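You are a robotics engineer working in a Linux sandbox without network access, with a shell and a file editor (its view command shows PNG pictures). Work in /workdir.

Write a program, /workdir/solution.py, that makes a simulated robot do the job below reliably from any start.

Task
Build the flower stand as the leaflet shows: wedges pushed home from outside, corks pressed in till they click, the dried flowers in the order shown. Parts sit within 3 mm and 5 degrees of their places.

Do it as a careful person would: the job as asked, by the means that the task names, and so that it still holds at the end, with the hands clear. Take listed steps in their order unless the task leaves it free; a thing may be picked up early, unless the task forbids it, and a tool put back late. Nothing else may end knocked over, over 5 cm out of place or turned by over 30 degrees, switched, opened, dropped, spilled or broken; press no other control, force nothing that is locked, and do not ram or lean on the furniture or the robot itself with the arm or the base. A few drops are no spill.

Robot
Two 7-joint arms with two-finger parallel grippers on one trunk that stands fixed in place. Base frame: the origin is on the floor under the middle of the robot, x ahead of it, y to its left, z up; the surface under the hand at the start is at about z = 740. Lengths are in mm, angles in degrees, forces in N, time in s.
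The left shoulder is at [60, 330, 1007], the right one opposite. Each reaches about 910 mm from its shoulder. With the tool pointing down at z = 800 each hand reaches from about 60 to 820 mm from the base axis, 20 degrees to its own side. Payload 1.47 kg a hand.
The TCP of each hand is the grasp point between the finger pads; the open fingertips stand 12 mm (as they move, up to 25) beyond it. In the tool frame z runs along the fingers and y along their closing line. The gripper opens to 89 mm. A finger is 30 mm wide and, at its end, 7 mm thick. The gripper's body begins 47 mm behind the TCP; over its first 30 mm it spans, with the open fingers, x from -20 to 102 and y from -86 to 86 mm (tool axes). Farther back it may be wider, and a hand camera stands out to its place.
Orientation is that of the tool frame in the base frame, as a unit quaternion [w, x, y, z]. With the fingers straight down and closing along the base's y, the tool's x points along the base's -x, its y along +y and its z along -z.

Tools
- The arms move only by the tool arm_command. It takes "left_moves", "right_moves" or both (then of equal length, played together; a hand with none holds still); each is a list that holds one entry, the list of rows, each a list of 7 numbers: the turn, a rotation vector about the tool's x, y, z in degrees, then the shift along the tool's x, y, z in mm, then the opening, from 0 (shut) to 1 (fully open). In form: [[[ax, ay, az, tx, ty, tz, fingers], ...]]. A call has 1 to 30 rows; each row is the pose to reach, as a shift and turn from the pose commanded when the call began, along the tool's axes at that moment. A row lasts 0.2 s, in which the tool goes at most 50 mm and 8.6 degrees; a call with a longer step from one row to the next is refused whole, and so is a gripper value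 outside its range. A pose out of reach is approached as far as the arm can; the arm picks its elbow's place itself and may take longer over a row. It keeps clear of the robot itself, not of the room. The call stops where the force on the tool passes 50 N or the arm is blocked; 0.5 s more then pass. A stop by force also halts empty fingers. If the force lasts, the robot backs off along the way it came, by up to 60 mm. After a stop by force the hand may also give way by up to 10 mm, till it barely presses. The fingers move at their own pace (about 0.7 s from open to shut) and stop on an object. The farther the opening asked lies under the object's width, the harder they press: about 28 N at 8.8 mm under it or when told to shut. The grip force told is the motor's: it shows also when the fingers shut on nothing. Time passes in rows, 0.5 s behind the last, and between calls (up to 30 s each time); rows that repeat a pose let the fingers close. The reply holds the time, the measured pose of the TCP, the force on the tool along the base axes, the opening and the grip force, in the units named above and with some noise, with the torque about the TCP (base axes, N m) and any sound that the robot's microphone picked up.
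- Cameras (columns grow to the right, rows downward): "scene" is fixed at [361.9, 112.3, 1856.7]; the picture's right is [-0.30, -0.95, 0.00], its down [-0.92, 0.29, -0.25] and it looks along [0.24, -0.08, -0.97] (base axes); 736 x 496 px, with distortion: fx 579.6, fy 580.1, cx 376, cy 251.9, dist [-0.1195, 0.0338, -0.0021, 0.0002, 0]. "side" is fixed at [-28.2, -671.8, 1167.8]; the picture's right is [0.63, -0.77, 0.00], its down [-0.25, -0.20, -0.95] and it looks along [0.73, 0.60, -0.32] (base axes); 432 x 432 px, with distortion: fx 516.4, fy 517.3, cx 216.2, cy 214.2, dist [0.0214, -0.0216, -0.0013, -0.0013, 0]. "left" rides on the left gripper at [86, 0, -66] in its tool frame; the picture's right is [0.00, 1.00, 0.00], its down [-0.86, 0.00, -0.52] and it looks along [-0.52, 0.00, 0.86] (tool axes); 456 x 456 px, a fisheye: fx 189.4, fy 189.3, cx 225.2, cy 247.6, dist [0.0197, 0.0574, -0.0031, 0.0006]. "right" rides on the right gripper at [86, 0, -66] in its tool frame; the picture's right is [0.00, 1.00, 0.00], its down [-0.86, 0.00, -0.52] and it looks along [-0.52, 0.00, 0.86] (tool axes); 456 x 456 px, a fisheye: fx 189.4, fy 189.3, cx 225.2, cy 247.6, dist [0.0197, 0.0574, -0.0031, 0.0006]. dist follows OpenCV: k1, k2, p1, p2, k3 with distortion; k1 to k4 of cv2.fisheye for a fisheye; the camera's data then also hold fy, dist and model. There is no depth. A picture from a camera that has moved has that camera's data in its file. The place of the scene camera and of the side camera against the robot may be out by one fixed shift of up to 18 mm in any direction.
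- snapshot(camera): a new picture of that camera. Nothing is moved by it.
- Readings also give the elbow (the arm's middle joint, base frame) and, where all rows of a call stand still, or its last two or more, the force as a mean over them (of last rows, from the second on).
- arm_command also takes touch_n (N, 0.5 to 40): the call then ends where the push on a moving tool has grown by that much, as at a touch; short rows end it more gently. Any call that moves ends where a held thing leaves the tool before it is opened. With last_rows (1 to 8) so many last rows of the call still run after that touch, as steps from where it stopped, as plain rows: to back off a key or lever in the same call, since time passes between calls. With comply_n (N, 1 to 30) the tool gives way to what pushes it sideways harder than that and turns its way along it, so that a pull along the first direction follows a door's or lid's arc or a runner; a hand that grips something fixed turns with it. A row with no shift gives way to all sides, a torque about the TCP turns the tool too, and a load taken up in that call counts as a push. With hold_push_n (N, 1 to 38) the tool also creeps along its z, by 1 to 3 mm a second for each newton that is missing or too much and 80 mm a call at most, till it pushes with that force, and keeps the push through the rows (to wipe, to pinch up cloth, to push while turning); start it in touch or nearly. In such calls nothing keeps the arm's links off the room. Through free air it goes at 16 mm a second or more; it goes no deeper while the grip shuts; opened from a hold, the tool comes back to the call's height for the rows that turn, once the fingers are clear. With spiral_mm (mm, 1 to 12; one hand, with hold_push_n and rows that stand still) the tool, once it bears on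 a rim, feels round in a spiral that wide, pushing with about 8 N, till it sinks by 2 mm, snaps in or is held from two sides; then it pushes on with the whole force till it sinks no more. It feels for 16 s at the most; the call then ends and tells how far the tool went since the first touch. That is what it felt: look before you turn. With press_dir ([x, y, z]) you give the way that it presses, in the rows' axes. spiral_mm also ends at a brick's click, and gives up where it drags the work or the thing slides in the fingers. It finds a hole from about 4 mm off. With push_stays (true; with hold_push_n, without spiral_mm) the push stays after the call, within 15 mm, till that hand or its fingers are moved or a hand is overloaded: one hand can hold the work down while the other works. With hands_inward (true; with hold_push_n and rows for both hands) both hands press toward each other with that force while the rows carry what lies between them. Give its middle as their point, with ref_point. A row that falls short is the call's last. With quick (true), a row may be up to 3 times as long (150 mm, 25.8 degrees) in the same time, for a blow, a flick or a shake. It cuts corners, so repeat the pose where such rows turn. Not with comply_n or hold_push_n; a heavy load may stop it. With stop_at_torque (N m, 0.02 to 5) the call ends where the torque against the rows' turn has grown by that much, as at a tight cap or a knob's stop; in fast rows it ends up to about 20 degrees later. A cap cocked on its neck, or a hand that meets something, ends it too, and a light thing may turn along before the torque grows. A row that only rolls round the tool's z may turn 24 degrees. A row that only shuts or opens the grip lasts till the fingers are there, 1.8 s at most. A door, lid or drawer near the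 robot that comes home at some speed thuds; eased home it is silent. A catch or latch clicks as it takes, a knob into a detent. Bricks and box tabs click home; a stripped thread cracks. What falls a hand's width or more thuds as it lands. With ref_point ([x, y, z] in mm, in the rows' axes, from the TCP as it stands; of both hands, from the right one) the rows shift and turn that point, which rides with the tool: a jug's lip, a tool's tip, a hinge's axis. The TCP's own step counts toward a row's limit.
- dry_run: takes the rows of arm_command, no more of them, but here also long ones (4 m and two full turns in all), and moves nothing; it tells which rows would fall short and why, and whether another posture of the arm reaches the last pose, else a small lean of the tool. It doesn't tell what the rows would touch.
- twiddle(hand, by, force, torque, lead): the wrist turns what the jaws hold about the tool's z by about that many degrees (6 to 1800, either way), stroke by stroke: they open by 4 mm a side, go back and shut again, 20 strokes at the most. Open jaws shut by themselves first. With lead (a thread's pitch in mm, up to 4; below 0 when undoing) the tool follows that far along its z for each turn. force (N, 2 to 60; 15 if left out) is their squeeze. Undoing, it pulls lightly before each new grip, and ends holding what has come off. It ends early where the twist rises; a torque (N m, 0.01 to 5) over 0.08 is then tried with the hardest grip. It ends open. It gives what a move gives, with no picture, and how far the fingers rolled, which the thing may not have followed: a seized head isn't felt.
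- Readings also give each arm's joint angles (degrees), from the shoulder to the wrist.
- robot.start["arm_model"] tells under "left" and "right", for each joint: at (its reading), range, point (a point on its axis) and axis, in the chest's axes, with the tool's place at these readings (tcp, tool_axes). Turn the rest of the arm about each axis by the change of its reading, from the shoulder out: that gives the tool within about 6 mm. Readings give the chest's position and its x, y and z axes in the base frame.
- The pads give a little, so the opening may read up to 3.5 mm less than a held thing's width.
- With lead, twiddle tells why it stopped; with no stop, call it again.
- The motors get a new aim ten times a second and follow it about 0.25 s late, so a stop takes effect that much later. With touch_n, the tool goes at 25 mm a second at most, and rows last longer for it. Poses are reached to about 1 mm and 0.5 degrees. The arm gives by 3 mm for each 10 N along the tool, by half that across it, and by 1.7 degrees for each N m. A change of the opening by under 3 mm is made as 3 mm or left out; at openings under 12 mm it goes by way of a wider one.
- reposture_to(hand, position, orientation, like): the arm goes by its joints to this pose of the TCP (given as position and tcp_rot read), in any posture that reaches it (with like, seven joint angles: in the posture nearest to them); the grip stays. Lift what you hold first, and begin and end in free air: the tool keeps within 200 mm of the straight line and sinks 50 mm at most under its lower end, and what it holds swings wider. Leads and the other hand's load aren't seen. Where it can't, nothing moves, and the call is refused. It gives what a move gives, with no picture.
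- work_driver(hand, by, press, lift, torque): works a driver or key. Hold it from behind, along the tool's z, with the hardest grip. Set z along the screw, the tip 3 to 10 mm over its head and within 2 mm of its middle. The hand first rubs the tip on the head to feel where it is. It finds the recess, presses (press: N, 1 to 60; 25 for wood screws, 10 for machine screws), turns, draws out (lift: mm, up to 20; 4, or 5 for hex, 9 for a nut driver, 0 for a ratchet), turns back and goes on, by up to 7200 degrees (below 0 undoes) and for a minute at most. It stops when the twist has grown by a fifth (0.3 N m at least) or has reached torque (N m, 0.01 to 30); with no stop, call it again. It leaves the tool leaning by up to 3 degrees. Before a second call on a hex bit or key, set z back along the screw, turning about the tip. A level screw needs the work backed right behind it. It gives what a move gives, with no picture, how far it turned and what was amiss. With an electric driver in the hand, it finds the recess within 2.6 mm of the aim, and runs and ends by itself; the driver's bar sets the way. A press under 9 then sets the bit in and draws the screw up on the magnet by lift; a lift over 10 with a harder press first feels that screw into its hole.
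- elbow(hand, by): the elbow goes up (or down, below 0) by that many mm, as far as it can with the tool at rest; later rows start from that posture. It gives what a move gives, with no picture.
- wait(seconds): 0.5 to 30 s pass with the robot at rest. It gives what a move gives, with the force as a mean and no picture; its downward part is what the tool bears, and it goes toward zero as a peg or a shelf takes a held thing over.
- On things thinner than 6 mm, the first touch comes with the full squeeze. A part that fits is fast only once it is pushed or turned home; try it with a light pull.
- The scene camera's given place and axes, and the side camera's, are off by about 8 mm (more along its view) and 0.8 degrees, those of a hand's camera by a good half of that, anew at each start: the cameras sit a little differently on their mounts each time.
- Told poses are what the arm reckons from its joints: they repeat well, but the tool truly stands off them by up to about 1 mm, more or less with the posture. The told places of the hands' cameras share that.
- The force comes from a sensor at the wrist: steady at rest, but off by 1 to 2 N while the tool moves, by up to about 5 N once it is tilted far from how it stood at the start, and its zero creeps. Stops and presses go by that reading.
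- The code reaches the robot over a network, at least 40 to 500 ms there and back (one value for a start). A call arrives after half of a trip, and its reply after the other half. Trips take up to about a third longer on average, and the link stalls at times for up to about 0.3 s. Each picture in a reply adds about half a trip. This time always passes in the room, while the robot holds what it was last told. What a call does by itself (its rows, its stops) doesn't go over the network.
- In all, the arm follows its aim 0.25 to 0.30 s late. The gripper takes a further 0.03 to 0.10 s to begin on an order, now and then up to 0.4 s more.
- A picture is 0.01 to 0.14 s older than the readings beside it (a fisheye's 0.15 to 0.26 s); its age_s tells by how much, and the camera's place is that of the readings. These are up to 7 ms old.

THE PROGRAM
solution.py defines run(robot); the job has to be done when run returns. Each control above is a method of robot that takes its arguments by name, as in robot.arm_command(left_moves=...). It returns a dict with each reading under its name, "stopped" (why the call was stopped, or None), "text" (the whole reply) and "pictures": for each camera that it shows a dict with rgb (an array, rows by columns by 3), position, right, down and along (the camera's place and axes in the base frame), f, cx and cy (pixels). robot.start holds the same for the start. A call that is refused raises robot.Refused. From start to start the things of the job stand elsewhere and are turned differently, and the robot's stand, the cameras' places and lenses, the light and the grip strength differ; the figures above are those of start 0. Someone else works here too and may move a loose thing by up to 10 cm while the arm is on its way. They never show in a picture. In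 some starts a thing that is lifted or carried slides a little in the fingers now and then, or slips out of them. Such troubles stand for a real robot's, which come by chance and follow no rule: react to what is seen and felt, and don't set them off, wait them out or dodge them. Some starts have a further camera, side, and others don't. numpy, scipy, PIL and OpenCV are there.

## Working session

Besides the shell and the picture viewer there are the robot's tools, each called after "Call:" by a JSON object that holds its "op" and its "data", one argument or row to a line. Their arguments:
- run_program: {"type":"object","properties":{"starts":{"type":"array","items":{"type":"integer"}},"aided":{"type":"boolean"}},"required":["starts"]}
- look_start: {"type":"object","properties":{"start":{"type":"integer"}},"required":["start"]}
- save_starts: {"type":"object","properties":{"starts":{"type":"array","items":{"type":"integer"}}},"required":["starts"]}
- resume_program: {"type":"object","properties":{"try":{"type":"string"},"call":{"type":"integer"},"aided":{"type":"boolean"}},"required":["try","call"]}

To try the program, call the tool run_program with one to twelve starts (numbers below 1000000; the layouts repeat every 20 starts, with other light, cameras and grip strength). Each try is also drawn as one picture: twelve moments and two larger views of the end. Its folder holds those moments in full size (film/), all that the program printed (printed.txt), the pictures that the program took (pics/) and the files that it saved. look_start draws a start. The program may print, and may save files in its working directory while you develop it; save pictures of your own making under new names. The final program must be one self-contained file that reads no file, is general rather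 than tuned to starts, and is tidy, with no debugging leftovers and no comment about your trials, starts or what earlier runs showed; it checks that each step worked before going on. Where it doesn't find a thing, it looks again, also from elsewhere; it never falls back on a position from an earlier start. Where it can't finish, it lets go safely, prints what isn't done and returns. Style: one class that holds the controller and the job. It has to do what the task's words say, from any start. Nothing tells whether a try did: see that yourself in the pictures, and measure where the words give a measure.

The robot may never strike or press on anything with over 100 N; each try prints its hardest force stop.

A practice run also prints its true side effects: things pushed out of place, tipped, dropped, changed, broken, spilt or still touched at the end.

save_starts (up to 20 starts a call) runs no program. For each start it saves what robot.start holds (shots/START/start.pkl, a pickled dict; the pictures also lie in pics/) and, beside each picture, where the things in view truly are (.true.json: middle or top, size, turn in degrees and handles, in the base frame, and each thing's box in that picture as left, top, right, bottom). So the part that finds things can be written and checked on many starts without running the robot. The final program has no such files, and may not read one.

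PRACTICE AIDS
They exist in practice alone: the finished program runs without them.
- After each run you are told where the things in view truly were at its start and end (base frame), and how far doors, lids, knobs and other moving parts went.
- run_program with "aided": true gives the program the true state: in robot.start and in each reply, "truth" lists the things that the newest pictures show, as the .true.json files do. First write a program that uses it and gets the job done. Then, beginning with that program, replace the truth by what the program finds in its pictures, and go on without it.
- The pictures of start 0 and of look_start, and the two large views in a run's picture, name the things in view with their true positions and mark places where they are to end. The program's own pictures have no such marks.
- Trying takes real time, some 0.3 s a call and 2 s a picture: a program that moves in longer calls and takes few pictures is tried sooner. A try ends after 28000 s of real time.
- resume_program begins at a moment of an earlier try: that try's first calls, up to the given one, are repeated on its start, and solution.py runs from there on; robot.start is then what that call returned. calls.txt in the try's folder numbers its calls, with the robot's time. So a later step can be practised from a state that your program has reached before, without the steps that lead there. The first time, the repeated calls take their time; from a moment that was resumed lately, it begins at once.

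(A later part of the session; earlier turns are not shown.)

```bash
cd /workdir; cat src/32_move.py; cat tmp/t24.py; cat tmp/t21.py; cat replay.py
```

```text
    # ------------------------------------------------------------ moving

    def tool(self, hand):
        axes = Rotation.from_quat(np.roll(self.state[hand + '_tcp_rot'], -1)).as_matrix()
        return pose(self.state[hand + '_position'], axes)

    def joints(self, hand):
        return np.array(self.state[hand + '_joint angles'])

    def width(self, hand):
        return self.state[hand + '_grip_width']

    def force(self, hand):
        return np.array(self.state[hand + '_wrist_force'])

    def command(self, control, **arguments):
        """Makes a call that moves the robot, and follows what the hand holds."""
        self.state = control(**arguments)
        self.after_call(control, arguments)  #DBG
        self.clicked |= any(sound in str(self.state.get('heard')) for sound in ('snap', 'click'))
        if self.load:
            hand, thing = self.load.hand, self.load.thing
            if 'left the tool' in (self.state['stopped'] or ''):
                self.state = {**self.robot.wait(seconds=1), 'stopped': self.state['stopped']}
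            thing.pose = self.tool(hand) @ inverse(self.load.grasp.pose)
            if self.width(hand) < 1.4:
                self.load = None
                self.lose(thing)
                raise RuntimeError(f'the {thing.kind} slipped out of the fingers')
            if self.width(hand) < self.load.grasp.least - 1:
                self.load.grasp.least, self.load.handicap = 0, 60
                raise RuntimeError(f'the {thing.kind} has turned in the fingers')

    def go(self, hand, *goals, pace=44.0, **options):
        """Moves the tool straight from goal to goal, by so many mm a row; returns how far it ends from the last."""
        steps, last = [], self.tool(hand)
        for goal in goals:
            count = int(max(apart(last, goal) / pace, norm(turn_between(last, goal)) / 7.8)) + 1
            steps, last = steps + [blend(last, goal, (k + 1) / count) for k in range(count)], goal
        steps += [last] * (len(steps) > 1 and not options)
        for some in np.array_split(steps, (len(steps) + 25) // 26):
            start = self.tool(hand)
            rows = [[*turn_between(start, step), *(inverse(start) @ step)[:3, 3], self.openings[hand] / WIDEST]
                    for step in some]
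            self.command(self.robot.arm_command, **{hand + '_moves': [np.round(rows, 3).tolist()]}, **options)
            if self.state['stopped'] or apart(self.tool(hand), some[-1]) > 5:
                break
        return apart(self.tool(hand), last)

    def grip(self, hand, opening):
        self.openings[hand] = opening
        self.go(hand, self.tool(hand))

    def feel(self, hand, force, *goals):
        """Goes slowly from goal to goal till the tool meets something; returns how far it ends from the last."""
        return self.go(hand, *goals, pace=5, touch_n=force)

    def push_down(self, hand, force, aside=np.zeros(3), **options):
        tool = self.tool(hand)
        self.go(hand, *[moved(tool, aside * share) for share in (0.4, 0.8, 1, 1)], hold_push_n=force,
                press_dir=(-tool[2, :3]).round(4).tolist(), **options)

    def ground(self):
        """A height map of the table, the leaflet and the arms' mounts, with room for whatever stands beside the kit."""
        x, y = (np.arange(size) + corner for size, corner in zip(MAP_SIZE, MAP_CORNER))
        leaflet = max(self.edge, 400) + EDGE_TO_LEAFLET
        slope = TABLE + 1.7 * (x - leaflet)
        ahead = np.select([x < 175, x < self.edge - 3, x < leaflet + 35], [TABLE, 0, TABLE], slope)
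        beside = np.select([y < min(self.breadth, default=-500) - 100, y > max([395, *self.breadth]) + 200],
                           [TABLE + 60, 2000], 0)
        heights = np.maximum(ahead[:, None].astype(np.float32), beside.astype(np.float32))
        for hand in HANDS:
            cv2.circle(heights, (self.shoulder(hand)[:2] - MAP_CORNER)[::-1].astype(int).tolist(), 115, 1090, -1)
        return heights.ravel()

    def relief(self, things):
        """Height maps of the ground and these things; each has them wider by a further margin."""
        heights = self.ground()
        for thing in things:
            points = carry(thing.pose, thing.shape.cloud).astype(np.float32)
            np.maximum.at(heights, cells(points), points[:, 2])
        maps = [cv2.morphologyEx(heights.reshape(MAP_SIZE), cv2.MORPH_CLOSE, np.ones((3, 3)))]
        for size in (3, 5, 7, 13):
            maps.append(cv2.dilate(maps[-1], cv2.getStructuringElement(cv2.MORPH_ELLIPSE, (size, size))))
        return maps

    @staticmethod
    def headroom(heights, poses, cloud):
        """For each pose, how far the cloud stays above the height map."""
        points = carry_all(np.asarray(poses, np.float32), cloud)
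        return (points[..., 2] - heights.ravel()[cells(points)]).min(1)

    def arm_room(self, heights, hand, joints):
        """For each posture, how far the wrist and the forearm stay above the height map."""
        elbows, wrists = self.forward(hand, joints)[3][:, [3, 5], None].transpose(1, 0, 2, 3)
        points = np.concatenate([wrists + share * (elbows - wrists) + ARM_GIRTH
                                 for share in (0, 0.15, 0.3, 0.5, 0.75, 1)], 1)
        return (points[..., 2] - heights.ravel()[cells(points)]).min(1)

    def bulk(self, hand):
        """Points on the gripper and on what it holds, in the tool's frame."""
        loaded = self.load and self.load.hand == hand
        widths = round(self.width(hand)), round(self.width(hand) if loaded else self.openings[hand])
        cloud = gripper_cloud(max(widths), min(widths))
        if loaded:
            cloud = np.r_[cloud, carry(inverse(self.load.grasp.pose), self.load.thing.shape.cloud[::5])]
        return cloud.astype(np.float32)

    def obstacles(self):
        return self.known(self.load.thing) if self.load else self.known()

    def safe_height(self):
        """The height to keep above while things stand in unknown places."""
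        heights = [thing.shape.corners[:, 2].max() + 25 for thing in self.things if thing.pose is None]
        return TABLE + max(heights, default=0)

    def nearness(self, hand, joints):
        """For each posture of this arm, how far it is from the other arm."""
        bones = []
        for side, angles in ((hand, joints), (other_hand(hand), self.joints(other_hand(hand))[None])):
            frame, tcp, _, points = self.forward(side, angles)
            camera = tcp + frame @ (95, 0, -60)
            chain = np.stack([points[:, 3], points[:, 5], tcp - 200 * frame[..., 2], tcp, camera], 1)
            bones.append(np.concatenate([chain[:, 1:] + share * (chain[:, :-1] - chain[:, 1:])
                                         for share in (0, 0.33, 0.67)], 1))
        return norm(bones[0][:, :, None] - bones[1][0]).min((1, 2))

    def ascent(self, hand, start, joints):
        """Poses and postures straight above this one; higher up they draw in where the arm is too short."""
        inward = unit((self.shoulder(hand) - start[:3, 3]) * (1, 1, 0))
        poses, postures, pulls = [start], [joints], np.array([0, 8, 16, 28])
        for step in range(12):
            options = [moved(poses[-1], 25 * Z + pull * inward) for pull in pulls]
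            found, strain = self.postures(hand, options, postures[-1])
            best = np.argmin(strain + (0.1 if step > 1 else 2) * pulls)
            if np.isinf(strain[best]) or poses[-1][2, 3] > 1150:
                break
            poses, postures = poses + [options[best]], postures + [found[best]]
        return np.array(poses), np.array(postures)

    def route(self, hand, goal, by_rows):
        """The way to a pose: up, across as low as is clear, and down; by rows if no joint has to swing far."""
        (joints,), (strain,) = self.postures(hand, [goal])
        if np.isinf(strain):
            raise RuntimeError('a pose is out of reach')
        ups, leaving = self.ascent(hand, self.tool(hand), self.joints(hand))
        downs, coming = self.ascent(hand, goal, joints)
        heights, cloud, routes = self.relief(self.obstacles())[-1], self.bulk(hand), []
        lowest = [carry_all(poses, cloud)[..., 2].min(1) for poses in (ups, downs)]
        for level in self.safe_height() + np.arange(0, 400, 15):
            up, down = (min(np.searchsorted(low, level), len(low) - 1) for low in lowest)
            postures, change = np.linspace(leaving[up], coming[down], 41), np.abs(coming[down] - leaving[up])
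            across = self.tool_poses(hand, postures)
            across[:, :3, 3] += np.linspace((ups[up] - across[0])[:3, 3], (downs[down] - across[-1])[:3, 3], 41)
            room = min(self.headroom(heights, across, cloud).min(), self.arm_room(heights, hand, postures).min() + 10)
            plain = by_rows and postures[:, 5].min() > 15 and change[2] < 25 and change[4] < 70 and abs(joints[6]) < 160
            routes.append(Record(room=room, plain=plain, up=ups[:up + 1], across=across, down=downs[down::-1],
                                 postures=np.r_[postures, coming[:down]]))
            if room > 15:
                break
        return max(routes, key=lambda route: route.room)

    def follow(self, hand, *goals):
        """Goes by rows through free air; returns whether the hand got there, and backs off if it met something."""
        if not goals or self.go(hand, *goals) < 4:
            return True
        if 'force' in (self.state['stopped'] or '') or norm(self.force(hand)) > 8:
            self.go(hand, moved(self.tool(hand), 40 * Z), pace=15)
            raise RuntimeError('the hand met something on its way')
        return False

    def swing(self, hand, poses, postures):
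        """Goes through these poses by the joints, in pieces that are nearly straight; by rows where that is refused."""
        points = poses[:, :3, 3]
        stray = norm(points - np.linspace(points[0], points[-1], len(points))).max()
        marks = np.linspace(0, len(poses) - 1, 2 + int(np.sqrt(stray / 35))).astype(int)
        for first, last in zip(marks, marks[1:]):
            try:
                self.command(self.robot.reposture_to, hand=hand, position=points[last].tolist(),
                             orientation=np.roll(Rotation.from_matrix(poses[last, :3, :3]).as_quat(), 1).tolist(),
                             like=postures[last].tolist())
            except self.robot.Refused:
                self.log('REFUSED', hand, points[first].round(), points[last].round(), self.joints(hand).round(), postures[last].round(), len(marks) - 1)  #DBG
                self.follow(hand, *thin_out(poses[first:last + 1]))
            if apart(self.tool(hand), poses[last]) > 15:
                break

    def travel(self, hand, goal, by_rows=True):
        """Takes the hand to a pose in free air."""
        route = self.route(hand, goal, by_rows)
        if goal is not AT_EASE[hand]:
            if route.room < 0:
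                self.rest(hand)
                raise RuntimeError('there is no clear way')
            if self.nearness(hand, route.postures).min() < ARMS_APART:
                self.rest(other_hand(hand))
        up, across, down = map(thin_out, (route.up, route.across, route.down))
        if route.plain:
            if not self.follow(hand, *up, route.up[-1], *across, route.down[0], *down, goal):
                self.travel(hand, goal, False)
            return
        self.follow(hand, *up or route.up)
        self.swing(hand, route.across, route.postures)
        if apart(self.tool(hand), route.down[0]) > 5 or not self.follow(hand, *down):
            raise RuntimeError('the hand did not get there')

    def rest(self, hand):
        if apart(self.tool(hand), AT_EASE[hand]) > 20:
            self.travel(hand, AT_EASE[hand])
from replay import *
rows={'sign':[], 'tray':[], 'side':[]}; per=[]
for run in (12,13):
  for s in starts(run):
    R=kept(run,s); ns=[n for n,k in R.K.items() if k['tag'] in('inspect','survey')]
    for n in ns[:1]+ns[1:][::3][:3]:
        b,views,k=restore(run,s,n)
        T=[x for x in b.truth if 'sign' in x['name']]
        if not T or T[0]['tilt']>3: continue
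        T=T[0]; sign=b.of_kind('sign')[0]; P=pose(T['centre'])@turn(Z,T['yaw'])@shift(z=-15)
        sign.pose=P; tray=b.of_kind('parts tray')[0]
        if tray.pose is None:
            if norm(np.array(T['centre'])[2]-763)>1: continue
            tray.pose=P@inverse(LAID_OUT['sign'][1][0])
            if tray.pose[0,0]<0: tray.pose=P@turn(Z,180)@inverse(LAID_OUT['sign'][1][0])
        for v in views:
            b.colour_map(v,'slate'); eye=v.pose[:3,3]
            if norm(eye-T['centre'])>330: continue
            for name,t in (('sign',sign),('tray',tray)):
                pts=carry(t.pose,t.shape.faces.points); nr=unit(t.shape.faces.normals@t.pose[:3,:3].T); rays=unit(pts-eye); px=b.project(v,pts)
                ok=(-dot(nr,rays)>0.35)&b.in_picture(v,px)&(b.depth(eye,rays,[*b.known(t),v.gripper],1.5)>norm(pts-eye)-2)&(b.depth(eye,rays,[t],-0.5)>norm(pts-eye)-2)&(norm(pts-eye)<330)
                if name=='sign': loc=t.shape.faces.points; ok&=(np.abs(loc[:,0])<25)&(loc[:,2]>10)&(loc[:,2]<27)
                if ok.sum()<5: continue
                val=np.c_[sample(v.tints,px[None])[0],np.log(sample(v.shades,px[None])[0][:,0]+0.03)]
                if name=='sign': rows[name].append(val[ok]); per.append([s,n,*np.median(val[ok],0)])
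                else: rows['tray'].append(val[ok&(nr[:,2]>.5)]); rows['side'].append(val[ok&(nr[:,2]<.5)])
for k,v in rows.items():
    v=np.concatenate(v); print(k,len(v)); print(np.percentile(v,[2,10,25,50,75,90,98],axis=0).T)
per=np.array(per); print(np.percentile(per[:,2:],[0,5,25,50,75,95,100],axis=0).T)
pickle.dump(rows,open('/workdir/tmp/signpix.pkl','wb'))
from replay import *
import time
rows=[]
for run,ss in ((13,[116,101,103,105,112,113,114,115,118]),):
  for s in ss:
    R=kept(run,s)
    for n,k in R.K.items():
        if k['tag']!='sight': continue
        th=k['things']; 
        if not any(t['kind']=='cork' and t['seat'] is not None for t in th) and not (k['load'] and th[k['load']['thing']]['kind'] in('tube','cork')): continue
        if s==116 and n>92: continue
        if not (k['load'] and th[k['load']['thing']]['kind'] in FLOWERS): continue
        b,views,k=restore(run,s,n)
        T=true_of(b,b.plinth); start=b.plinth.pose.copy(); taken=b.load.taken if b.load else None
        fits=[b.fit_stand(start@shift(d),views,FINE_STAGES,taken) for d in (0,-44,44)]
        if sum(fits[0].seen[:-1])<60: continue
        err=[norm((carry(f.poses[0],b.plinth.shape.middle)-T['centre'])[:2]) if T else -1 for f in fits]
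        print(s,n,b.load.thing.kind[:4],np.round([f.score for f in fits],2),np.round(err),[round(sum(f.seen[:-1])) for f in fits],flush=True)
"""rebuilds the builder's state at a kept moment of a real run"""
import sys,os,pickle,glob,re,types,json,copy,functools
os.environ['OMP_NUM_THREADS']=os.environ['OPENBLAS_NUM_THREADS']='1'
sys.path.insert(0,'/workdir')
import numpy as np,cv2,build
cv2.setNumThreads(1)
np.set_printoptions(suppress=True,linewidth=200,precision=2)
S=types.ModuleType('S'); src=build.build(); open('/workdir/tmp/sol.py','w').write(src); exec(compile(src,'/workdir/tmp/sol.py','exec'),S.__dict__)
globals().update({k:v for k,v in vars(S).items() if not k.startswith('_')})
from cam import tile,grid
from dev import overlay
NAMES={'plinth': 'stand plinth', 'post': 'stepped post', 'tube': 'glass tube', 'sign': 'slate sign', **{f: f + ' stem' for f in FLOWERS}}
@functools.lru_cache(None)
def kept(run,s):
    d=f'/workdir/runs/{run:03d}_start{s}'; f=open(d+'/kept.pkl','rb'); K={}
    while True:
        try: k=pickle.load(f); K[k['n']]=k
        except Exception: break
    calls=[int(m) for m in re.findall(r'#(\d+) look',open(d+'/log.txt').read())]
    pics=sorted([p for p in glob.glob(d+'/pics/*.png') if not os.path.basename(p).startswith('000')],key=lambda p:int(os.path.basename(p).split('_')[0]))
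    return Record(dir=d,K=K,pics=dict(zip(calls,pics)),n=(len(calls),len(pics)))
def starts(run): return sorted(int(d.split('start')[1]) for d in glob.glob(f'/workdir/runs/{run:03d}_start*'))
@functools.lru_cache(None)
def start0(l): return pickle.load(open(f'/workdir/shots/{l}/start.pkl','rb'))
class Quiet(StandBuilder):
    verbose=False
    def log(s,*a):
        s.lines.append(' '.join(map(str,a)))
        if s.verbose: print(*a)
    def keep(s,tag,views,**k): s.truth=[t for v in views for t in v.truth]
def restore(run,s,n,cls=Quiet):
    R=kept(run,s); k=R.K[n]; b=cls(Record(start=start0(s%20))); b.lines=[]
    b.mounts,b.whites=dict(k['mounts']),dict(k['whites']); b.breadth=list(k.get('breadth') or [y for t in k['things'] if t['pose'] is not None for y in carry(t['pose'],SHAPES[t['kind']].corners)[:,1]]); views=[]; b.edge=k.get('edge') or (452. if s%20 in (2,10,17) else 400.)
    for v in k['views']:
        p=R.pics[v['call']] if v['call'] else f"{R.dir}/pics/000_{v['hand']}.png"; h=v['hand']
        b.state={h+'_position':v['tool'][:3,3],h+'_tcp_rot':np.roll(Rotation.from_matrix(v['tool'][:3,:3]).as_quat(),1),h+'_grip_width':v['width']}
        w=b.take_view(h,dict(v['lens'],rgb=cv2.imread(p)[...,::-1].copy())); w.truth=v['truth']; w.call=v['call']; views.append(w)
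    b.state=k['state']; b.openings=dict(k['openings'])
    for t,o in zip(b.things,k['things']): vars(t).update(copy.deepcopy(o))
    if k['load']:
        l=k['load']; b.load=Record(**{'handicap':0,**l,'thing':b.things[l['thing']],'grasp':Record(**l['grasp'])})
    b.truth=[t for v in views for t in v.truth]
    return b,views,k
def centre(t): c=t.shape.corners; return carry(t.pose,(c.min(0)+c.max(0))/2)
def true_of(b,t):
    T=[x for x in b.truth if x['name']==NAMES.get(t.kind,t.kind)]
    return min(T,key=lambda x:norm(centre(t)-x['centre'])) if T else None
def show(b,v,things=None,at=None,r=110,size=456,plain=False):
    things=b.known() if things is None else things
    E=[] if plain else [b.visible_edges(v,t,b.known(t)) for t in things]; E=[e for e in E if len(e.chosen)]
    for e in E: b.measure_edges(e,1.5,e.thing.kind=='tube')
    return overlay(b,v,E,size/456,None if at is None else (b.project(v,np.asarray(at,float)),r),size)
def save(ims,cols=3,name='o'):
    h=max(i.shape[0] for i in ims); w=max(i.shape[1] for i in ims); rows=(len(ims)+cols-1)//cols; o=np.zeros((rows*h,min(cols,len(ims))*w,3),np.uint8)
    for k,i in enumerate(ims): o[k//cols*h:k//cols*h+i.shape[0],k%cols*w:k%cols*w+i.shape[1]]=i
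    cv2.imwrite(f'/workdir/tmp/{name}.png',o)
def label(im,t): cv2.putText(im,str(t),(4,16),0,.5,(0,0,0),3); cv2.putText(im,str(t),(4,16),0,.5,(255,255,255),1); return im
def logstate(run,s,t):
    """joints and widths of both hands as last logged before time t"""
    out={}
    for l in open(f'/workdir/runs/{run:03d}_start{s}/log.txt'):
        m=re.match(r'\s*([\d.]+)\s+#(\d+) ([lr]) (\w+).*?J \[([^\]]*)\].* w ([\d.]+)',l)
        if m and float(m[1])<=t: out[HANDS[m[3]=='r']]=(np.array(m[5].split(),float),float(m[6]))
    return out
def put(b,h,q,w):
    T=b.tool_poses(h,q[None])[0]; b.state=dict(b.state,**{h+'_position':T[:3,3],h+'_tcp_rot':np.roll(Rotation.from_matrix(T[:3,:3]).as_quat(),1),h+'_grip_width':w,h+'_joint angles':q})
```

```bash
cd /workdir; sed -i "s/if norm(np.array(T\['centre'\])\[2\]-763)>1: continue/if abs(T['centre'][2]-763)>1: continue/" tmp/t24.py; time ./py tmp/t24.py 2>&1 | tail -30; cat tmp/ed.py; cat m2.sh; cat src/91_dbgrun.py src/80_dbg.py
```

```text
Traceback (most recent call last):
  File "/workdir/tmp/t24.py", line 17, in <module>
    b.colour_map(v,'slate'); eye=v.pose[:3,3]
    ~~~~~~~~~~~~^^^^^^^^^^^
  File "/workdir/tmp/sol.py", line 925, in colour_map
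    smooth = cv2.GaussianBlur(view.rgb, (0, 0), 0.7) / self.whites[view.hand]
                                                       ~~~~~~~~~~~^^^^^^^^^^^
KeyError: 'right'
def sub(f,a,b,n=1):
    f=f if '.' in f else __import__('glob').glob('/workdir/src/%s_*.py'%f)[0]
    s=open(f).read(); assert s.count(a)>=1,(f,a); open(f,'w').write(s.replace(a,b) if n==0 else s.replace(a,b,n))
def cut(f,a,b,new):
    f=f if '.' in f else __import__('glob').glob('/workdir/src/%s_*.py'%f)[0]
    s=open(f).read(); i=s.index(a); j=s.index(b,i) if b else len(s); open(f,'w').write(s[:i]+new+s[j:])
#!/bin/bash
# m2.sh "options" starts...
o=$1; shift; a=(); b=(); i=0; for x in "$@"; do if ((i%2)); then b+=($x); else a+=($x); fi; ((i++)); done
python3 mock.py $o "${a[@]}" > tmp/o1.txt 2>&1 &
sleep 1; python3 mock.py $o "${b[@]}" > tmp/o2.txt 2>&1; wait; cat tmp/o1.txt tmp/o2.txt


LIMIT = 1900


def run(robot):
    import traceback, time
    builder = StandBuilder(robot)
    step = builder.next_step
    def limited():
        if builder.state['time'] > LIMIT or builder.setbacks > 10:
            builder.setbacks = np.inf
            raise RuntimeError('debug time limit')
        return step()
    builder.next_step = limited
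    try:
        builder.build()
    except Exception:
        builder.log(traceback.format_exc())
        print('CRASH', traceback.format_exc()[-300:])
    builder.log('END cpu %.0f' % time.process_time())
    print('t', builder.state['time'], 'setbacks', open('log.txt').read().count('SETBACK'))

    def log(self, *words):
        if not hasattr(self, 'file'):
            self.file = open('log.txt', 'w')
        print('%6.1f' % self.state['time'], *words, file=self.file, flush=True)

    def after_call(self, control, arguments):
        s = self.state
        self.calls = getattr(self, 'calls', 0) + 1
        hand = arguments.get('hand') or [k for k in arguments if k.endswith('_moves')][0][:-6]
        rows = arguments.get(hand + '_moves', [[]])[0]
        extra = {k: v for k, v in arguments.items() if k in ('touch_n', 'hold_push_n', 'spiral_mm')}
        tool = self.tool(hand)
        self.log('   #%d' % self.calls, hand[0], 'rows%d' % len(rows) if rows else 'repost', *['%s=%s' % kv for kv in extra.items()], np.round(tool[:3, 3], 1), 'lean %.0f' % np.degrees(np.arccos(np.clip(-tool[2, 2], -1, 1))), 'J', np.round(self.joints(hand)).astype(int), 'F', s[hand + '_wrist_force'], 'T', s.get(hand + '_wrist_torque'), 'w', self.width(hand), (s['stopped'] or '')[:110], s.get('heard') or '')

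    def look(self, hand):
        reply = self.robot.snapshot(camera=hand)
        self.calls = getattr(self, 'calls', 0) + 1
        view = self.take_view(hand, reply['pictures'][hand])
        view.call, view.width = self.calls, self.width(hand)
        tr = reply.get('truth') or []
        tr = tr['things'] if isinstance(tr, dict) and 'things' in tr else tr
        if isinstance(tr, dict):
            tr = [t for v in tr.values() for t in (v['things'] if isinstance(v, dict) else v)]
        view.truth = tr
        self.log('   #%d' % self.calls, 'look', hand)
        return view

    def keep(self, tag, views, **more):
        import pickle
        if not hasattr(self, 'kept'):
            self.kept, self.count = open('kept.pkl', 'wb'), 0
        self.count += 1
        self.truth = [t for view in views for t in getattr(view, 'truth', [])]
        strip = lambda t: {k: v for k, v in vars(t).items() if k != 'shape'}
        index = lambda thing: [thing is t for t in self.things].index(True)
        if 'thing' in more:
            more['thing'] = index(more['thing'])
        pickle.dump(dict(tag=tag, n=self.count, more=more, things=[strip(t) for t in self.things], edge=self.edge, breadth=self.breadth, mounts=self.mounts, whites=self.whites,
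                         state={k: v for k, v in self.state.items() if k not in ('pictures', 'truth')}, openings=self.openings,
                         load=self.load and dict(thing=index(self.load.thing), hand=self.load.hand, taken=self.load.taken, grasp=vars(self.load.grasp), handicap=self.load.handicap, missed=self.load.missed),
                         views=[dict(hand=v.hand, call=getattr(v, 'call', 0), tool=v.gripper.pose, width=getattr(v, 'width', 89), truth=getattr(v, 'truth', []),
                                     lens={k: x for k, x in v.lens.items() if k != 'rgb'}) for v in views]), self.kept)
        self.kept.flush()
        self.log('  keep', self.count, tag)

    def report(self, tag, things):
        names = {'plinth': 'stand plinth', 'post': 'stepped post', 'tube': 'glass tube', 'sign': 'slate sign', **{f: f + ' stem' for f in FLOWERS}}
        words = []
        for thing in things:
            if thing.pose is None:
                words.append(thing.kind + ' LOST')
                continue
            corners = thing.shape.corners
            centre, tilt = carry(thing.pose, (corners.min(0) + corners.max(0)) / 2), np.degrees(np.arccos(np.clip(thing.pose[2, 2], -1, 1)))
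            word = '%s (%.1f %.1f %.1f) y%.0f t%.0f%s' % (thing.kind, *centre, heading(thing.pose[:, 0]), tilt, 'L' if thing.level else '')
            true = [t for t in self.truth if t['name'] == names.get(thing.kind, thing.kind)]
            if true:
                t = min(true, key=lambda t: norm(centre - t['centre']))
                n = 360 / len(thing.shape.symmetries)
                word += ' ERR[%.1f %.1f %.1f y%.0f t%.0f]' % (*(centre - t['centre']), (heading(thing.pose[:, 0]) - t['yaw'] + n / 2) % n - n / 2 if n > 20 and tilt < 45 else 0, tilt - t['tilt'])
            words.append(word)
        self.log(' ', tag, ' | '.join(words))
real	0m1.331s
user	0m1.078s
sys	0m0.152s
```

```bash
cd /workdir; cat src/55_plan.py; cat tmp/t22.py
```

```text
    # ------------------------------------------------------------ planning

    def shoulder(self, hand):
        return self.arms[hand].points[0]

    def reach_costs(self, hand, tools, heights, *ways):
        """The strain of each tool pose and of the poses on the ways from it; infinite where the arm can't do them."""
        costs = np.full(len(tools), np.inf)
        near = np.flatnonzero(norm(tools[:, :3, 3] - 170 * tools[:, :3, 2] - self.shoulder(hand)) < 735)
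        if len(near):
            joints, strain = self.postures(hand, tools[near])
            strain += 0.004 * np.abs(joints - self.joints(hand)).sum(1)
            costs[near] = np.where(self.arm_room(heights, hand, joints) > 8, strain, np.inf)
            for way in ways:
                fine = costs[near] < np.inf
                near, joints = near[fine], joints[fine]
                if len(near):
                    farther, strain = self.postures(hand, way[near], joints)
                    costs[near] += np.where(self.arm_room(heights, hand, farther) > 8, 0.3 * strain, np.inf)
        return costs

    def hold_costs(self, places, options, maps, away, seated=False):
        """What it costs to hold a thing, by place, hand, grasp and symmetry; places holds the symmetries of each.

        The hand has to come and go both along its own axis and by the shift away, which is in the thing's frame at
        a seat and else in the base frame.
        """
        shorts = [pose(unit(away) * (grasp.short or 0) * seated) for grasp in options]
        tools = places[:, None] @ np.array([short @ grasp.pose for short, grasp in zip(shorts, options)])[:, None]
        lifted = tools.copy()
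        lifted[..., :3, 3] += places[:, None, :, :3, :3] @ away if seated else away
        lean, roll = np.degrees(np.arccos(np.clip(-tools[..., 2, 2], -1, 1))), np.degrees(np.abs(tools[..., 2, 1]))
        room, camera_low = np.full(lean.shape, np.inf), tools[..., 2, :] @ (86, 0, -66 - STAND_OFF, 1) < TABLE + 35
        for k, grasp in enumerate(options):
            cloud = gripper_cloud(grasp.opening, grasp.width, STAND_OFF)
            left = (lean[:, k] < 93) & (roll[:, k] < 25) & (grasp.short is not None or not seated)
            for heights, cost in zip(maps, (13, 8, 3, 1, 0)):
                for poses in (tools, lifted)[:1 + away[:2].any()]:
                    if left.any():
                        left[left] = self.headroom(heights, poses[:, k][left], cloud) > 0.8
                room[:, k][left] = cost * (0.4 if seated else 1) + grasp.cost / 2
        costs, clear = np.full((2, *room.shape), np.inf), room < np.inf
        tools, lifted = tools[clear], lifted[clear]
        for cost, hand in zip(costs, HANDS):
            cost[clear] = self.reach_costs(hand, tools, maps[-1], lifted, tools @ shift(z=-STAND_OFF))
        noise = self.random.exponential(0.01 + min(self.setbacks, 3), (2, 1, *room.shape[1:]))
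        return np.moveaxis(costs + room + (lean / 70) ** 2 + (roll / 7) ** 2 + 7 * camera_low + noise, 0, 1)

    def best_hold(self, places, options, maps):
        """The hand, the grasp and the one of the places that suit best."""
        costs = self.hold_costs(places[None], options, maps, 30 * Z)[0]
        if costs.min() == np.inf:
            raise RuntimeError('no hand gets at it')
        hand, grasp, place = np.unravel_index(costs.argmin(), costs.shape)
        return HANDS[hand], options[grasp], place

    def free_table(self, things, lowest=TABLE):
        """A flat map of how far each point is from these things, the leaflet, and ground under the lowest height."""
        heights = self.relief(things)[0]
        free = ((lowest <= heights) & (heights <= TABLE)).astype(np.uint8)
        return cv2.distanceTransform(free, cv2.DIST_L2, 5).ravel()

    def parking_places(self, thing, count):
        """Random poses in which the thing may be put down on the bare table, many of them at its front edge."""
        model, random, ways = thing.shape, self.random, STEPS[thing.kind].parked
        if thing.pose[2, 2] < 0.9 and not self.load or self.giving_up:
            ways = [*ways, pose(axes=thing.pose[:3, :3])]
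        spots = random.uniform((self.edge + 50, -450, 0), (790, 450, 0), (30 * count, 3))
        if thing.kind in ('wedge', 'sign'):
            spots[::2, 0] = self.edge + random.uniform(30, 44, 15 * count)
        places = motions(spots, np.outer(random.uniform(0, 360, len(spots)), Z))
        places = places @ random.choice(ways, len(spots)) @ pose(-model.middle)
        points = carry_all(places, np.r_[model.corners, random.choice(model.cloud, 50)])
        places[:, 2, 3] += TABLE - points[:, :len(model.corners), 2].min(1)
        room = np.minimum(self.free_table(self.known(thing))[cells(points)], 520 - np.abs(points[..., 1]))
        return places[room.min(1) > 20][:count]

    @staticmethod
    def variants(thing):
        """The poses in which the thing looks as it does now; the first of a round thing has its y level."""
        spin = heading(thing.pose[2]) if len(thing.shape.symmetries) > 2 else 0
        return thing.pose @ turn(Z, spin) @ thing.shape.symmetries

    def plan(self, thing, parks=0, more=()):
        """The first move on the cheapest way of a thing to a seat, over so many places on the table if that helps.

        It tells the hand and the grasp, which may be one of those more, the thing's pose as it is to be taken, and
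        where it goes: to a seat, turned by a symmetry, if its turn has come, or else to a place on the table.
        """
        model, maps, seats = thing.shape, self.relief(self.known(thing)), self.free_seats(thing.kind)
        usual, poses = len(GRASPS[thing.kind]), self.variants(thing)
        options = GRASPS[thing.kind] + ([self.load.grasp] if self.load else list(more))
        if self.load:
            source = np.full((2, len(options), 1), np.inf)
            source[HANDS.index(self.load.hand), -1] = 0
        else:
            source = self.hold_costs(poses[None], options, maps, 60 * Z)[0]
            source[..., 1:] += DETOUR / 2 * (thing.kind == 'sign')
        goals = np.array([self.seat_pose(thing.kind, seat) @ model.symmetries for seat in seats])
        seating = self.hold_costs(goals, options, maps, STEPS[thing.kind].entry, True)
        due = thing.kind == self.open_step()[0] and not self.giving_up
        totals = [np.where(due, seating + source.min(2)[..., None] + (self.load.handicap if self.load else 0), np.inf)]
        if parks and source.min() < np.inf:
            places = self.parking_places(thing, parks)[:, None] @ model.symmetries[::1 + len(poses) // 12]
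            parking = self.hold_costs(places, options, maps, 60 * Z)
            own = parking[:, :, :usual].min(3).reshape(len(places), -1)
            if thing.kind in FLOWERS:
                parking = self.hold_costs(shift(z=8) @ places, options, maps, 60 * Z)
            onward = DETOUR + (own + seating[:, :, :usual].min((0, 3)).ravel()).min(1)
            onward = np.minimum(onward, DETOUR + (own + (own + onward[:, None]).min(0)).min(1))
            onward = onward if due and not more else np.minimum(onward, 60)
            totals.append(parking + source.min(2)[..., None] + onward[:, None, None, None])
        total = min(totals, key=np.min)
        place, hand, grasp, symmetry = np.unravel_index(total.argmin(), total.shape)
        move = Record(cost=total.min(), thing=thing, hand=HANDS[hand], grasp=options[grasp], seat=None,
                      pose=poses[source[hand, grasp].argmin()])
        if total is totals[0]:
            move.seat, move.symmetry = seats[place], model.symmetries[symmetry]
        else:
            move.place = places[place, symmetry]
        return move

    def loose_grasps(self, thing):
        """Random grasps from above that get some hold of the thing as it lies: enough to take it to a freer place."""
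        random, count = self.random, 9000 // min(len(thing.shape.symmetries), 8)
        points = carry(thing.pose, random.permutation(thing.shape.cloud)[:600])
        lines = [heading(axis) for other in (thing, *self.of_kind('parts tray')) if other.pose is not None
                 for axis in other.pose[:3, :3].T if abs(axis[2]) < 0.6]
        yaws = random.choice(lines, count) + 7.5 * random.integers(48, size=count) * (random.random(count) < 0.8)
        leans = random.choice((0, 0, 6, 12, 20, 30, 45), count) * random.choice((-1, 1), count)
        tips = (motions(random.choice(points, count), np.outer(yaws + 90 * random.integers(4, size=count), Z))
                @ motions(random.uniform((-14, 0, -10), (14, 0, -2), (count, 3)), np.outer(180 - leans, Y)))
        tips[:, 2, 3] = np.maximum(tips[:, 2, 3], max(TABLE, points[:, 2].min()) + 1.3 + 16 * np.abs(tips[:, 2, 0]))
        found = []
        for tip in tips:
            local = (points - tip[:3, 3]) @ tip[:3, :3]
            between = local[(np.abs(local[:, 0]) < 17) & (local[:, 2] < 0.5)]
            if len(between) < 10 or local[:, 2].min() < -42:
                continue
            ends = between[:, 1].min(), between[:, 1].max()
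            on_pads = between[(np.abs(between[:, 0]) < 11) & (between[:, 2] < -2.5)]
            patches = [on_pads[np.abs(on_pads[:, 1] - end) < 0.6] for end in ends]
            if all(map(len, patches)):
                a, b = (patch.mean(0) for patch in patches)
                width, askew = 2 * round((ends[1] - ends[0]) / 2), norm((a - b) * (1, 0, 1)) / norm(a - b)
                lever = norm(carry(tip, (a + b) / 2) - self.middle(thing))
                if 4 < width < 70 and askew < 0.5:
                    grip = inverse(self.variants(thing)[0]) @ tip @ shift(0, sum(ends) / 2, -fingertip(width))
                    found.append(Record(pose=grip, width=width, least=2, opening=width + 8, short=None,
                                        cost=8 * askew + (lever / 25) ** 2 - 14 / max(a[2], b[2])))
        return found

    def way_out(self, thing, *waiting):
        """A move that takes the thing out of a tight spot, or one that first takes away what is in the way of that."""
        near = [(norm((self.middle(other) - self.middle(thing))[:2]), other)
                for other in self.known(thing, *waiting, *self.stand()) if other.kind in STEPS]
        near = [other for distance, other in sorted(near, key=lambda pair: pair[0]) if distance < 220]
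        loose = leaning_grasps(thing.shape) if thing.kind in FLOWERS else self.loose_grasps(thing)
        options, costs = GRASPS[thing.kind] + loose, []
        for count in range(len(near) + 1):
            maps = self.relief(self.known(thing, *near[:count]))
            costs.append(self.hold_costs(self.variants(thing)[None], options, maps, 60 * Z).min((0, 1, 3)))
            if costs[-1].min() < 9:
                break
        count = np.argmin(np.min(costs, 1) + 4 * np.sqrt(np.arange(len(costs))))
        self.log('way out', thing.kind, len(options), np.min(costs, 1).round(1), [other.kind for other in near[:count]])  #DBG
        if count:
            return self.way_out(near[count - 1], thing, *waiting)
        return self.plan(thing, 150, [options[k] for k in np.argsort(costs[0])[:12]])

    def vantages(self, hands, point, count, leans=(0, 25), backs=(55, 80, 115, 160, 210)):
        """A hand and poses of its tool from which it sees the point closely and from different sides."""
        rows = np.array([(yaw, lean, back) for yaw in range(0, 360, 20) for lean in leans for back in backs])
        tools = np.array([tool_pose(point, yaw, lean) @ shift(-20, 0, -back) for yaw, lean, back in rows])
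        rays = carry_all(tools, np.array([[86, 0, -66]]))[:, 0] - point
        heights, cloud = self.relief(self.obstacles())[-1], gripper_cloud(WIDEST, 0)
        clear = self.headroom(np.maximum(heights, self.safe_height() - 20), tools, cloud) > 20
        hidden = self.depth(point, unit(rays), self.obstacles(), 2.0) < norm(rays)
        choices = []
        for hand in hands:
            costs = rows[:, 2] / 25 + 6 * hidden + self.reach_costs(hand, tools, heights)
            costs = np.where(clear, costs + self.random.random(len(rows)), np.inf)
            joints = self.postures(hand, tools)[0]
            chosen, total = [], 0
            for _ in range(count):
                chosen, total = chosen + [costs.argmin()], total + costs.min()
                costs = costs + np.interp(unit(rays) @ unit(rays[chosen[-1]]), (0.6, 0.96, 1), (0, 9, 24))
            chosen.sort(key=lambda k: joints[k, 6] * -np.sign(self.joints(hand)[6]))
            choices.append((total, hand, tools[chosen]))
        total, hand, tools = min(choices, key=lambda choice: choice[0])
        if total == np.inf:
            raise RuntimeError('no camera gets a view')
        self.openings[hand] = WIDEST
        return hand, tools

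    def site_costs(self, sites, free, shunned):
        """How unhandy it is to build with the plinth at each of the poses; it should keep off the shunned things."""
        parts, rails = (min(HANDS, key=lambda hand: norm(self.shoulder(hand) - self.middle(self.of_kind(kind)[0])))
                        if self.of_kind(kind)[0].pose is not None else side
                        for kind, side in (('parts tray', 'right'), ('dark rail', 'left')))
        row = carry_all(sites, np.array([(x, ROW_Y, 0) for x in (-135, 0, 135)]))
        reaches = np.c_[norm((row - self.shoulder(parts))[..., :2]) - 640,
                        norm((row[:, 1] - self.shoulder(rails))[:, :2]) - 650]
        facing = dot(sites[:, :2, 1], unit((row[:, 1] - self.shoulder(parts) * (1, 0.5, 0))[:, :2]))
        tall = self.free_table([thing for thing in self.known(*self.stand()) if thing.kind in FLOWERS], 0)
        return (((np.maximum(reaches, 0) / 30) ** 2).sum(1) + 8 * (1 - facing)
                + (np.maximum(0, 170 - self.free_table(shunned, 0)[cells(row)].min(1)) / 20) ** 2 * bool(shunned)
                + (np.maximum(0, 130 - tall[cells(row)].min(1)) / 30) ** 2
                + (np.maximum(0, 45 - free[cells(carry_all(sites, self.plinth.shape.corners))].min(1)) / 18) ** 2)

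    def drag_ways(self, shunned):
        """Clear ways on which the plinth can slide to a handier place, the best first."""
        shares, start = np.linspace(0, 1, 19)[:, None], self.plinth.pose
        free, outline = self.free_table(self.known(*self.stand())), surface([block(244, 100, 0, 0)], 12)
        outline = outline[(np.abs(outline[:, :2]) > (121, 49)).any(1)].astype(np.float32)
        begin = np.array([*start[:2, 3], heading(start[:, 0])])
        ends = self.random.uniform((self.edge + 60, -220, begin[2] - 215), (720, 220, begin[2] + 215), (20000, 3))
        costs = self.site_costs(self.planar(ends), free, shunned) + np.abs(ends - begin) @ (0.002, 0.002, 0.003)
        fits = free[cells(carry_all(self.planar(ends), outline))].min(1) > 10
        useful = np.flatnonzero(fits & (costs < self.site_costs(start[None], free, shunned)[0] - 1))
        ends = np.repeat(ends[useful[np.argsort(costs[useful])][:1500]], 4, 0)
        bends = self.random.normal(size=ends.shape) * (35, 35, 20) * (np.arange(len(ends)) % 4)[:, None]
        ways = (1 - shares) * begin + shares * ends[:, None] + 2 * shares * (1 - shares) * bends[:, None]
        ways = self.planar(ways.reshape(-1, 3)).reshape(-1, len(shares), 4, 4)
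        room = np.reshape([free[cells(carry_all(way, outline))].min(1) for way in ways.astype(np.float32)],
                          (-1, len(shares)))
        return ways[(room >= np.minimum(8, room[:, :1] - 0.5 + 40 * shares.T)).all(1)]

    def plan_drag(self, posts, shunned):
        """A hand, one of the posts, a grasp of it and the plinth's way to a handier place; None if there is none."""
        ways, heights, holds = self.drag_ways(shunned), self.relief(self.known(*self.stand()))[-1], []
        for post in posts:
            around = self.relief([thing for thing in self.stand() if thing is not post])[1]
            for grasp in DRAGS:
                grip = STEPS['post'].seats[post.seat] @ grasp.pose
                cloud = gripper_cloud(grasp.opening, grasp.width, STAND_OFF)
                if self.headroom(around, [self.plinth.pose @ grip], cloud)[0] > 0.8:
                    holds.append(Record(post=post, grasp=grasp, grip=grip, cloud=cloud))
        for way in ways[np.unique(np.geomspace(1, len(ways), 25).astype(int)) - 1] if len(ways) and holds else []:
            tools, choices = np.array([way[::3] @ hold.grip for hold in holds]), []
            for hand in HANDS:
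                joints, strain = self.postures(hand, tools.reshape(-1, 4, 4))
                leaps = np.abs(np.diff(joints.reshape(len(holds), -1, 7), axis=1)).max((1, 2))
                strain = np.where(leaps < 80, strain.reshape(len(holds), -1).max(1), np.inf)
                choices += [Record(cost=cost + hold.grasp.cost, hand=hand, way=way, **vars(hold))
                            for cost, hold, poses in zip(strain, holds, tools)
                            if cost < 10 and self.headroom(heights, poses, hold.cloud).min() > 5]
            if choices:
                return min(choices, key=lambda choice: choice.cost)
        return None

    @staticmethod
    def planar(rows):
        """Poses on the table from rows of x, y and yaw."""
        return motions(np.c_[rows[:, :2], np.full(len(rows), TABLE)], np.outer(rows[:, 2], Z))
import re,glob,numpy as np
for f in sorted(glob.glob('runs/01[1-3]_*/log.txt')):
    L=open(f).read().split('\n'); out=[]
    for i,l in enumerate(L):
        if 'PLAN wedge' in l and 'seat None' not in l: out.append('\n   '+re.search(r'grasp \d+',l)[0])
        if 'wedge out' in l:
            calls=[j for j in range(i,0,-1) if re.search(r'#\d+ [lr] (rows|repost)',L[j])][:2]
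            F=[np.array(re.search(r' F \[([^\]]*)\]',L[j])[1].split(','),float) for j in calls]
            P=[np.array(re.search(r'rows ?\d*.*?\[([^\]]*)\]',L[j])[1].split(),float) for j in calls]
            s=[j for j in range(calls[0],0,-1) if 'sight plinth' in L[j]][0]
            E=[np.array(e.split(),float) for e in re.findall(r'ERR\[([^y]*)y',L[s])]
            yaw=np.radians(float(re.findall(r'\) y(-?\d+)',L[s])[-1])); way=np.array([np.cos(yaw),np.sin(yaw),0]); side=np.array([-way[1],way[0],0])
            e=E[1]-E[0] if len(E)==2 else np.zeros(3)*np.nan
            m=re.search(r'out ([\d.-]+) rise ([\d.-]+) (.*)',l)
            out.append('[out %s rise %s F %.1f lat %.1f z %.1f]'%(m[1],m[2],(F[0]-F[1])@way,e@side,E[-1][2]))
    print(f.split('/')[1],*out)
```

```bash
cd /workdir; sed -i "s/        T=\[x for x in b.truth if 'sign' in x\['name'\]\]/        b.whites=dict(R.K[max(R.K)]['whites']); b.mounts=dict(R.K[max(R.K)]['mounts'])\n        for v in views: v.pose=v.gripper.pose@b.mounts[v.hand]\n        T=[x for x in b.truth if 'sign' in x['name']]/" tmp/t24.py; time ./py tmp/t24.py 2>&1 | tail -40
```

```text
sign 2298
[[-0.29 -0.23 -0.18 -0.12 -0.07 -0.03  0.01]
 [-0.02 -0.01 -0.01 -0.    0.01  0.01  0.02]
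 [-1.86 -1.63 -1.41 -1.18 -0.96 -0.78 -0.58]
 [-1.82 -1.62 -1.4  -1.14 -0.92 -0.7  -0.43]]
tray 3135
[[-0.33 -0.26 -0.22 -0.19 -0.16 -0.12  0.11]
 [-0.02 -0.01 -0.   -0.    0.    0.01  0.04]
 [-1.66 -1.11 -0.81 -0.49 -0.27 -0.15 -0.  ]
 [-1.7  -1.1  -0.8  -0.48 -0.26 -0.15 -0.  ]]
side 668
[[-0.3  -0.26 -0.22 -0.19 -0.16 -0.1   0.02]
 [-0.02 -0.01 -0.    0.    0.01  0.01  0.03]
 [-1.47 -1.24 -1.1  -0.92 -0.64 -0.34 -0.11]
 [-1.44 -1.28 -1.12 -0.93 -0.66 -0.34 -0.07]]
[[-0.32 -0.25 -0.17 -0.12 -0.08 -0.04 -0.01]
 [-0.02 -0.01 -0.   -0.    0.    0.01  0.01]
 [-1.68 -1.63 -1.38 -1.16 -1.03 -0.84 -0.71]
 [-1.62 -1.57 -1.43 -1.16 -0.96 -0.82 -0.66]]
real	0m21.647s
user	0m17.384s
sys	0m2.002s
```

```bash
cd /workdir; python3 tmp/t22.py | grep -v '^\s*grasp [0-9]* \[out [0-9.-]* rise [0-9.-]* F [0-9.-]* lat [0-9.nan-]* z [0-9.nan-]*\] *$' | cut -c1-330 | grep -v '^01._start[0-9]* *$' | head -40
```

```text
   grasp 0 [out 15.8 rise 0.0 F -0.4 lat 0.0 z 2.1] [out 7.1 rise 1.7 F -0.2 lat -0.5 z 1.6]
   grasp 2 [out 20.6 rise 0.0 F 1.4 lat 0.2 z 0.1] [out 7.3 rise -0.2 F 0.4 lat 0.5 z 0.2]
   grasp 2 [out 29.1 rise 0.0 F -0.8 lat 0.8 z 1.9] [out 18.9 rise 2.2 F -0.3 lat -0.3 z 2.2] [out 6.7 rise 2.1 F 0.3 lat 0.9 z 1.3]
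   grasp 4 [out 13.3 rise 0.0 F 0.0 lat -0.8 z 0.9] [out 6.5 rise -0.1 F -0.0 lat 0.6 z 0.4] 
   grasp 12 [out 33.6 rise 0.0 F 0.3 lat 0.6 z 2.7] [out 33.3 rise -0.2 F 0.3 lat -0.4 z 2.9] [out 3.8 rise -3.6 F -0.2 lat 0.6 z -3.0]
   grasp 6 [out 30.3 rise 0.0 F -1.8 lat -0.5 z 0.5] [out 7.4 rise 2.3 F 0.1 lat -0.5 z 1.9]
   grasp 4 [out 22.7 rise 0.0 F 3.0 lat -1.0 z -0.1] [out 22.7 rise -0.4 F 1.2 lat 0.4 z -0.8] [out 6.6 rise -0.5 F 0.0 lat 0.3 z 0.0]
   grasp 0 [out 23.2 rise 0.0 F 2.2 lat 0.0 z 1.2] [out 6.8 rise 1.3 F 0.0 lat -0.8 z 0.9] 
   grasp 0 [out 33.1 rise 0.0 F 1.2 lat 0.0 z 4.3] [out 4.7 rise 4.6 F 0.3 lat 0.4 z 4.1] 
   grasp 2 [out 16.9 rise 0.0 F -1.8 lat -0.2 z 2.9] [out 6.7 rise 0.9 F -0.3 lat 0.0 z 1.1]
   grasp 4 [out 32.6 rise 0.0 F 0.8 lat 0.4 z 3.2] [out 6.8 rise 3.6 F 0.0 lat -0.5 z 2.9]
   grasp 18 [out 31.2 rise 0.0 F 1.2 lat -1.1 z 3.0] [out 1.0 rise 4.5 F 0.1 lat -1.0 z 3.3] 
   grasp 18 
   grasp 68 
   grasp 68 
   grasp 68 
   grasp 0 
   grasp 68 
   grasp 68 [out 28.3 rise 0.0 F 2.0 lat -0.2 z -0.4] [out 27.0 rise 0.0 F 0.4 lat -0.4 z -0.1] [out 18.1 rise 0.0 F 1.8 lat -0.1 z 0.0] [out 19.0 rise 0.0 F 1.6 lat -0.4 z 3.0] [out 32.3 rise 0.7 F 1.9 lat -0.4 z 3.0] [out 32.7 rise -0.1 F 0.2 lat -0.1 z 3.6] [out 33.0 rise -1.2 F 1.1 lat -0.0 z 2.8] [out 32.5 rise 0.6 F 0.8 la
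   grasp 0 [out 23.5 rise 0.0 F 2.1 lat -0.2 z 0.4] [out 5.8 rise -0.2 F -0.1 lat -0.0 z 0.1] 
   grasp 0 [out 14.1 rise 0.0 F -0.5 lat 0.3 z 1.1] [out 2.6 rise 1.6 F 0.1 lat 0.6 z 1.5] 
   grasp 1 [out 33.6 rise 0.0 F 2.8 lat 0.5 z 3.2] [out 33.5 rise -1.8 F 0.4 lat 0.1 z 3.7] [out 28.3 rise 2.7 F 0.0 lat -0.2 z 3.3] [out 24.1 rise 2.2 F 0.1 lat -0.5 z 3.3] [out 8.0 rise 2.8 F 0.4 lat 0.8 z 3.0] 
   grasp 14 [out 23.3 rise 0.0 F 2.0 lat -0.3 z 2.6] [out 6.1 rise 1.4 F 0.2 lat 0.0 z 2.5]
```

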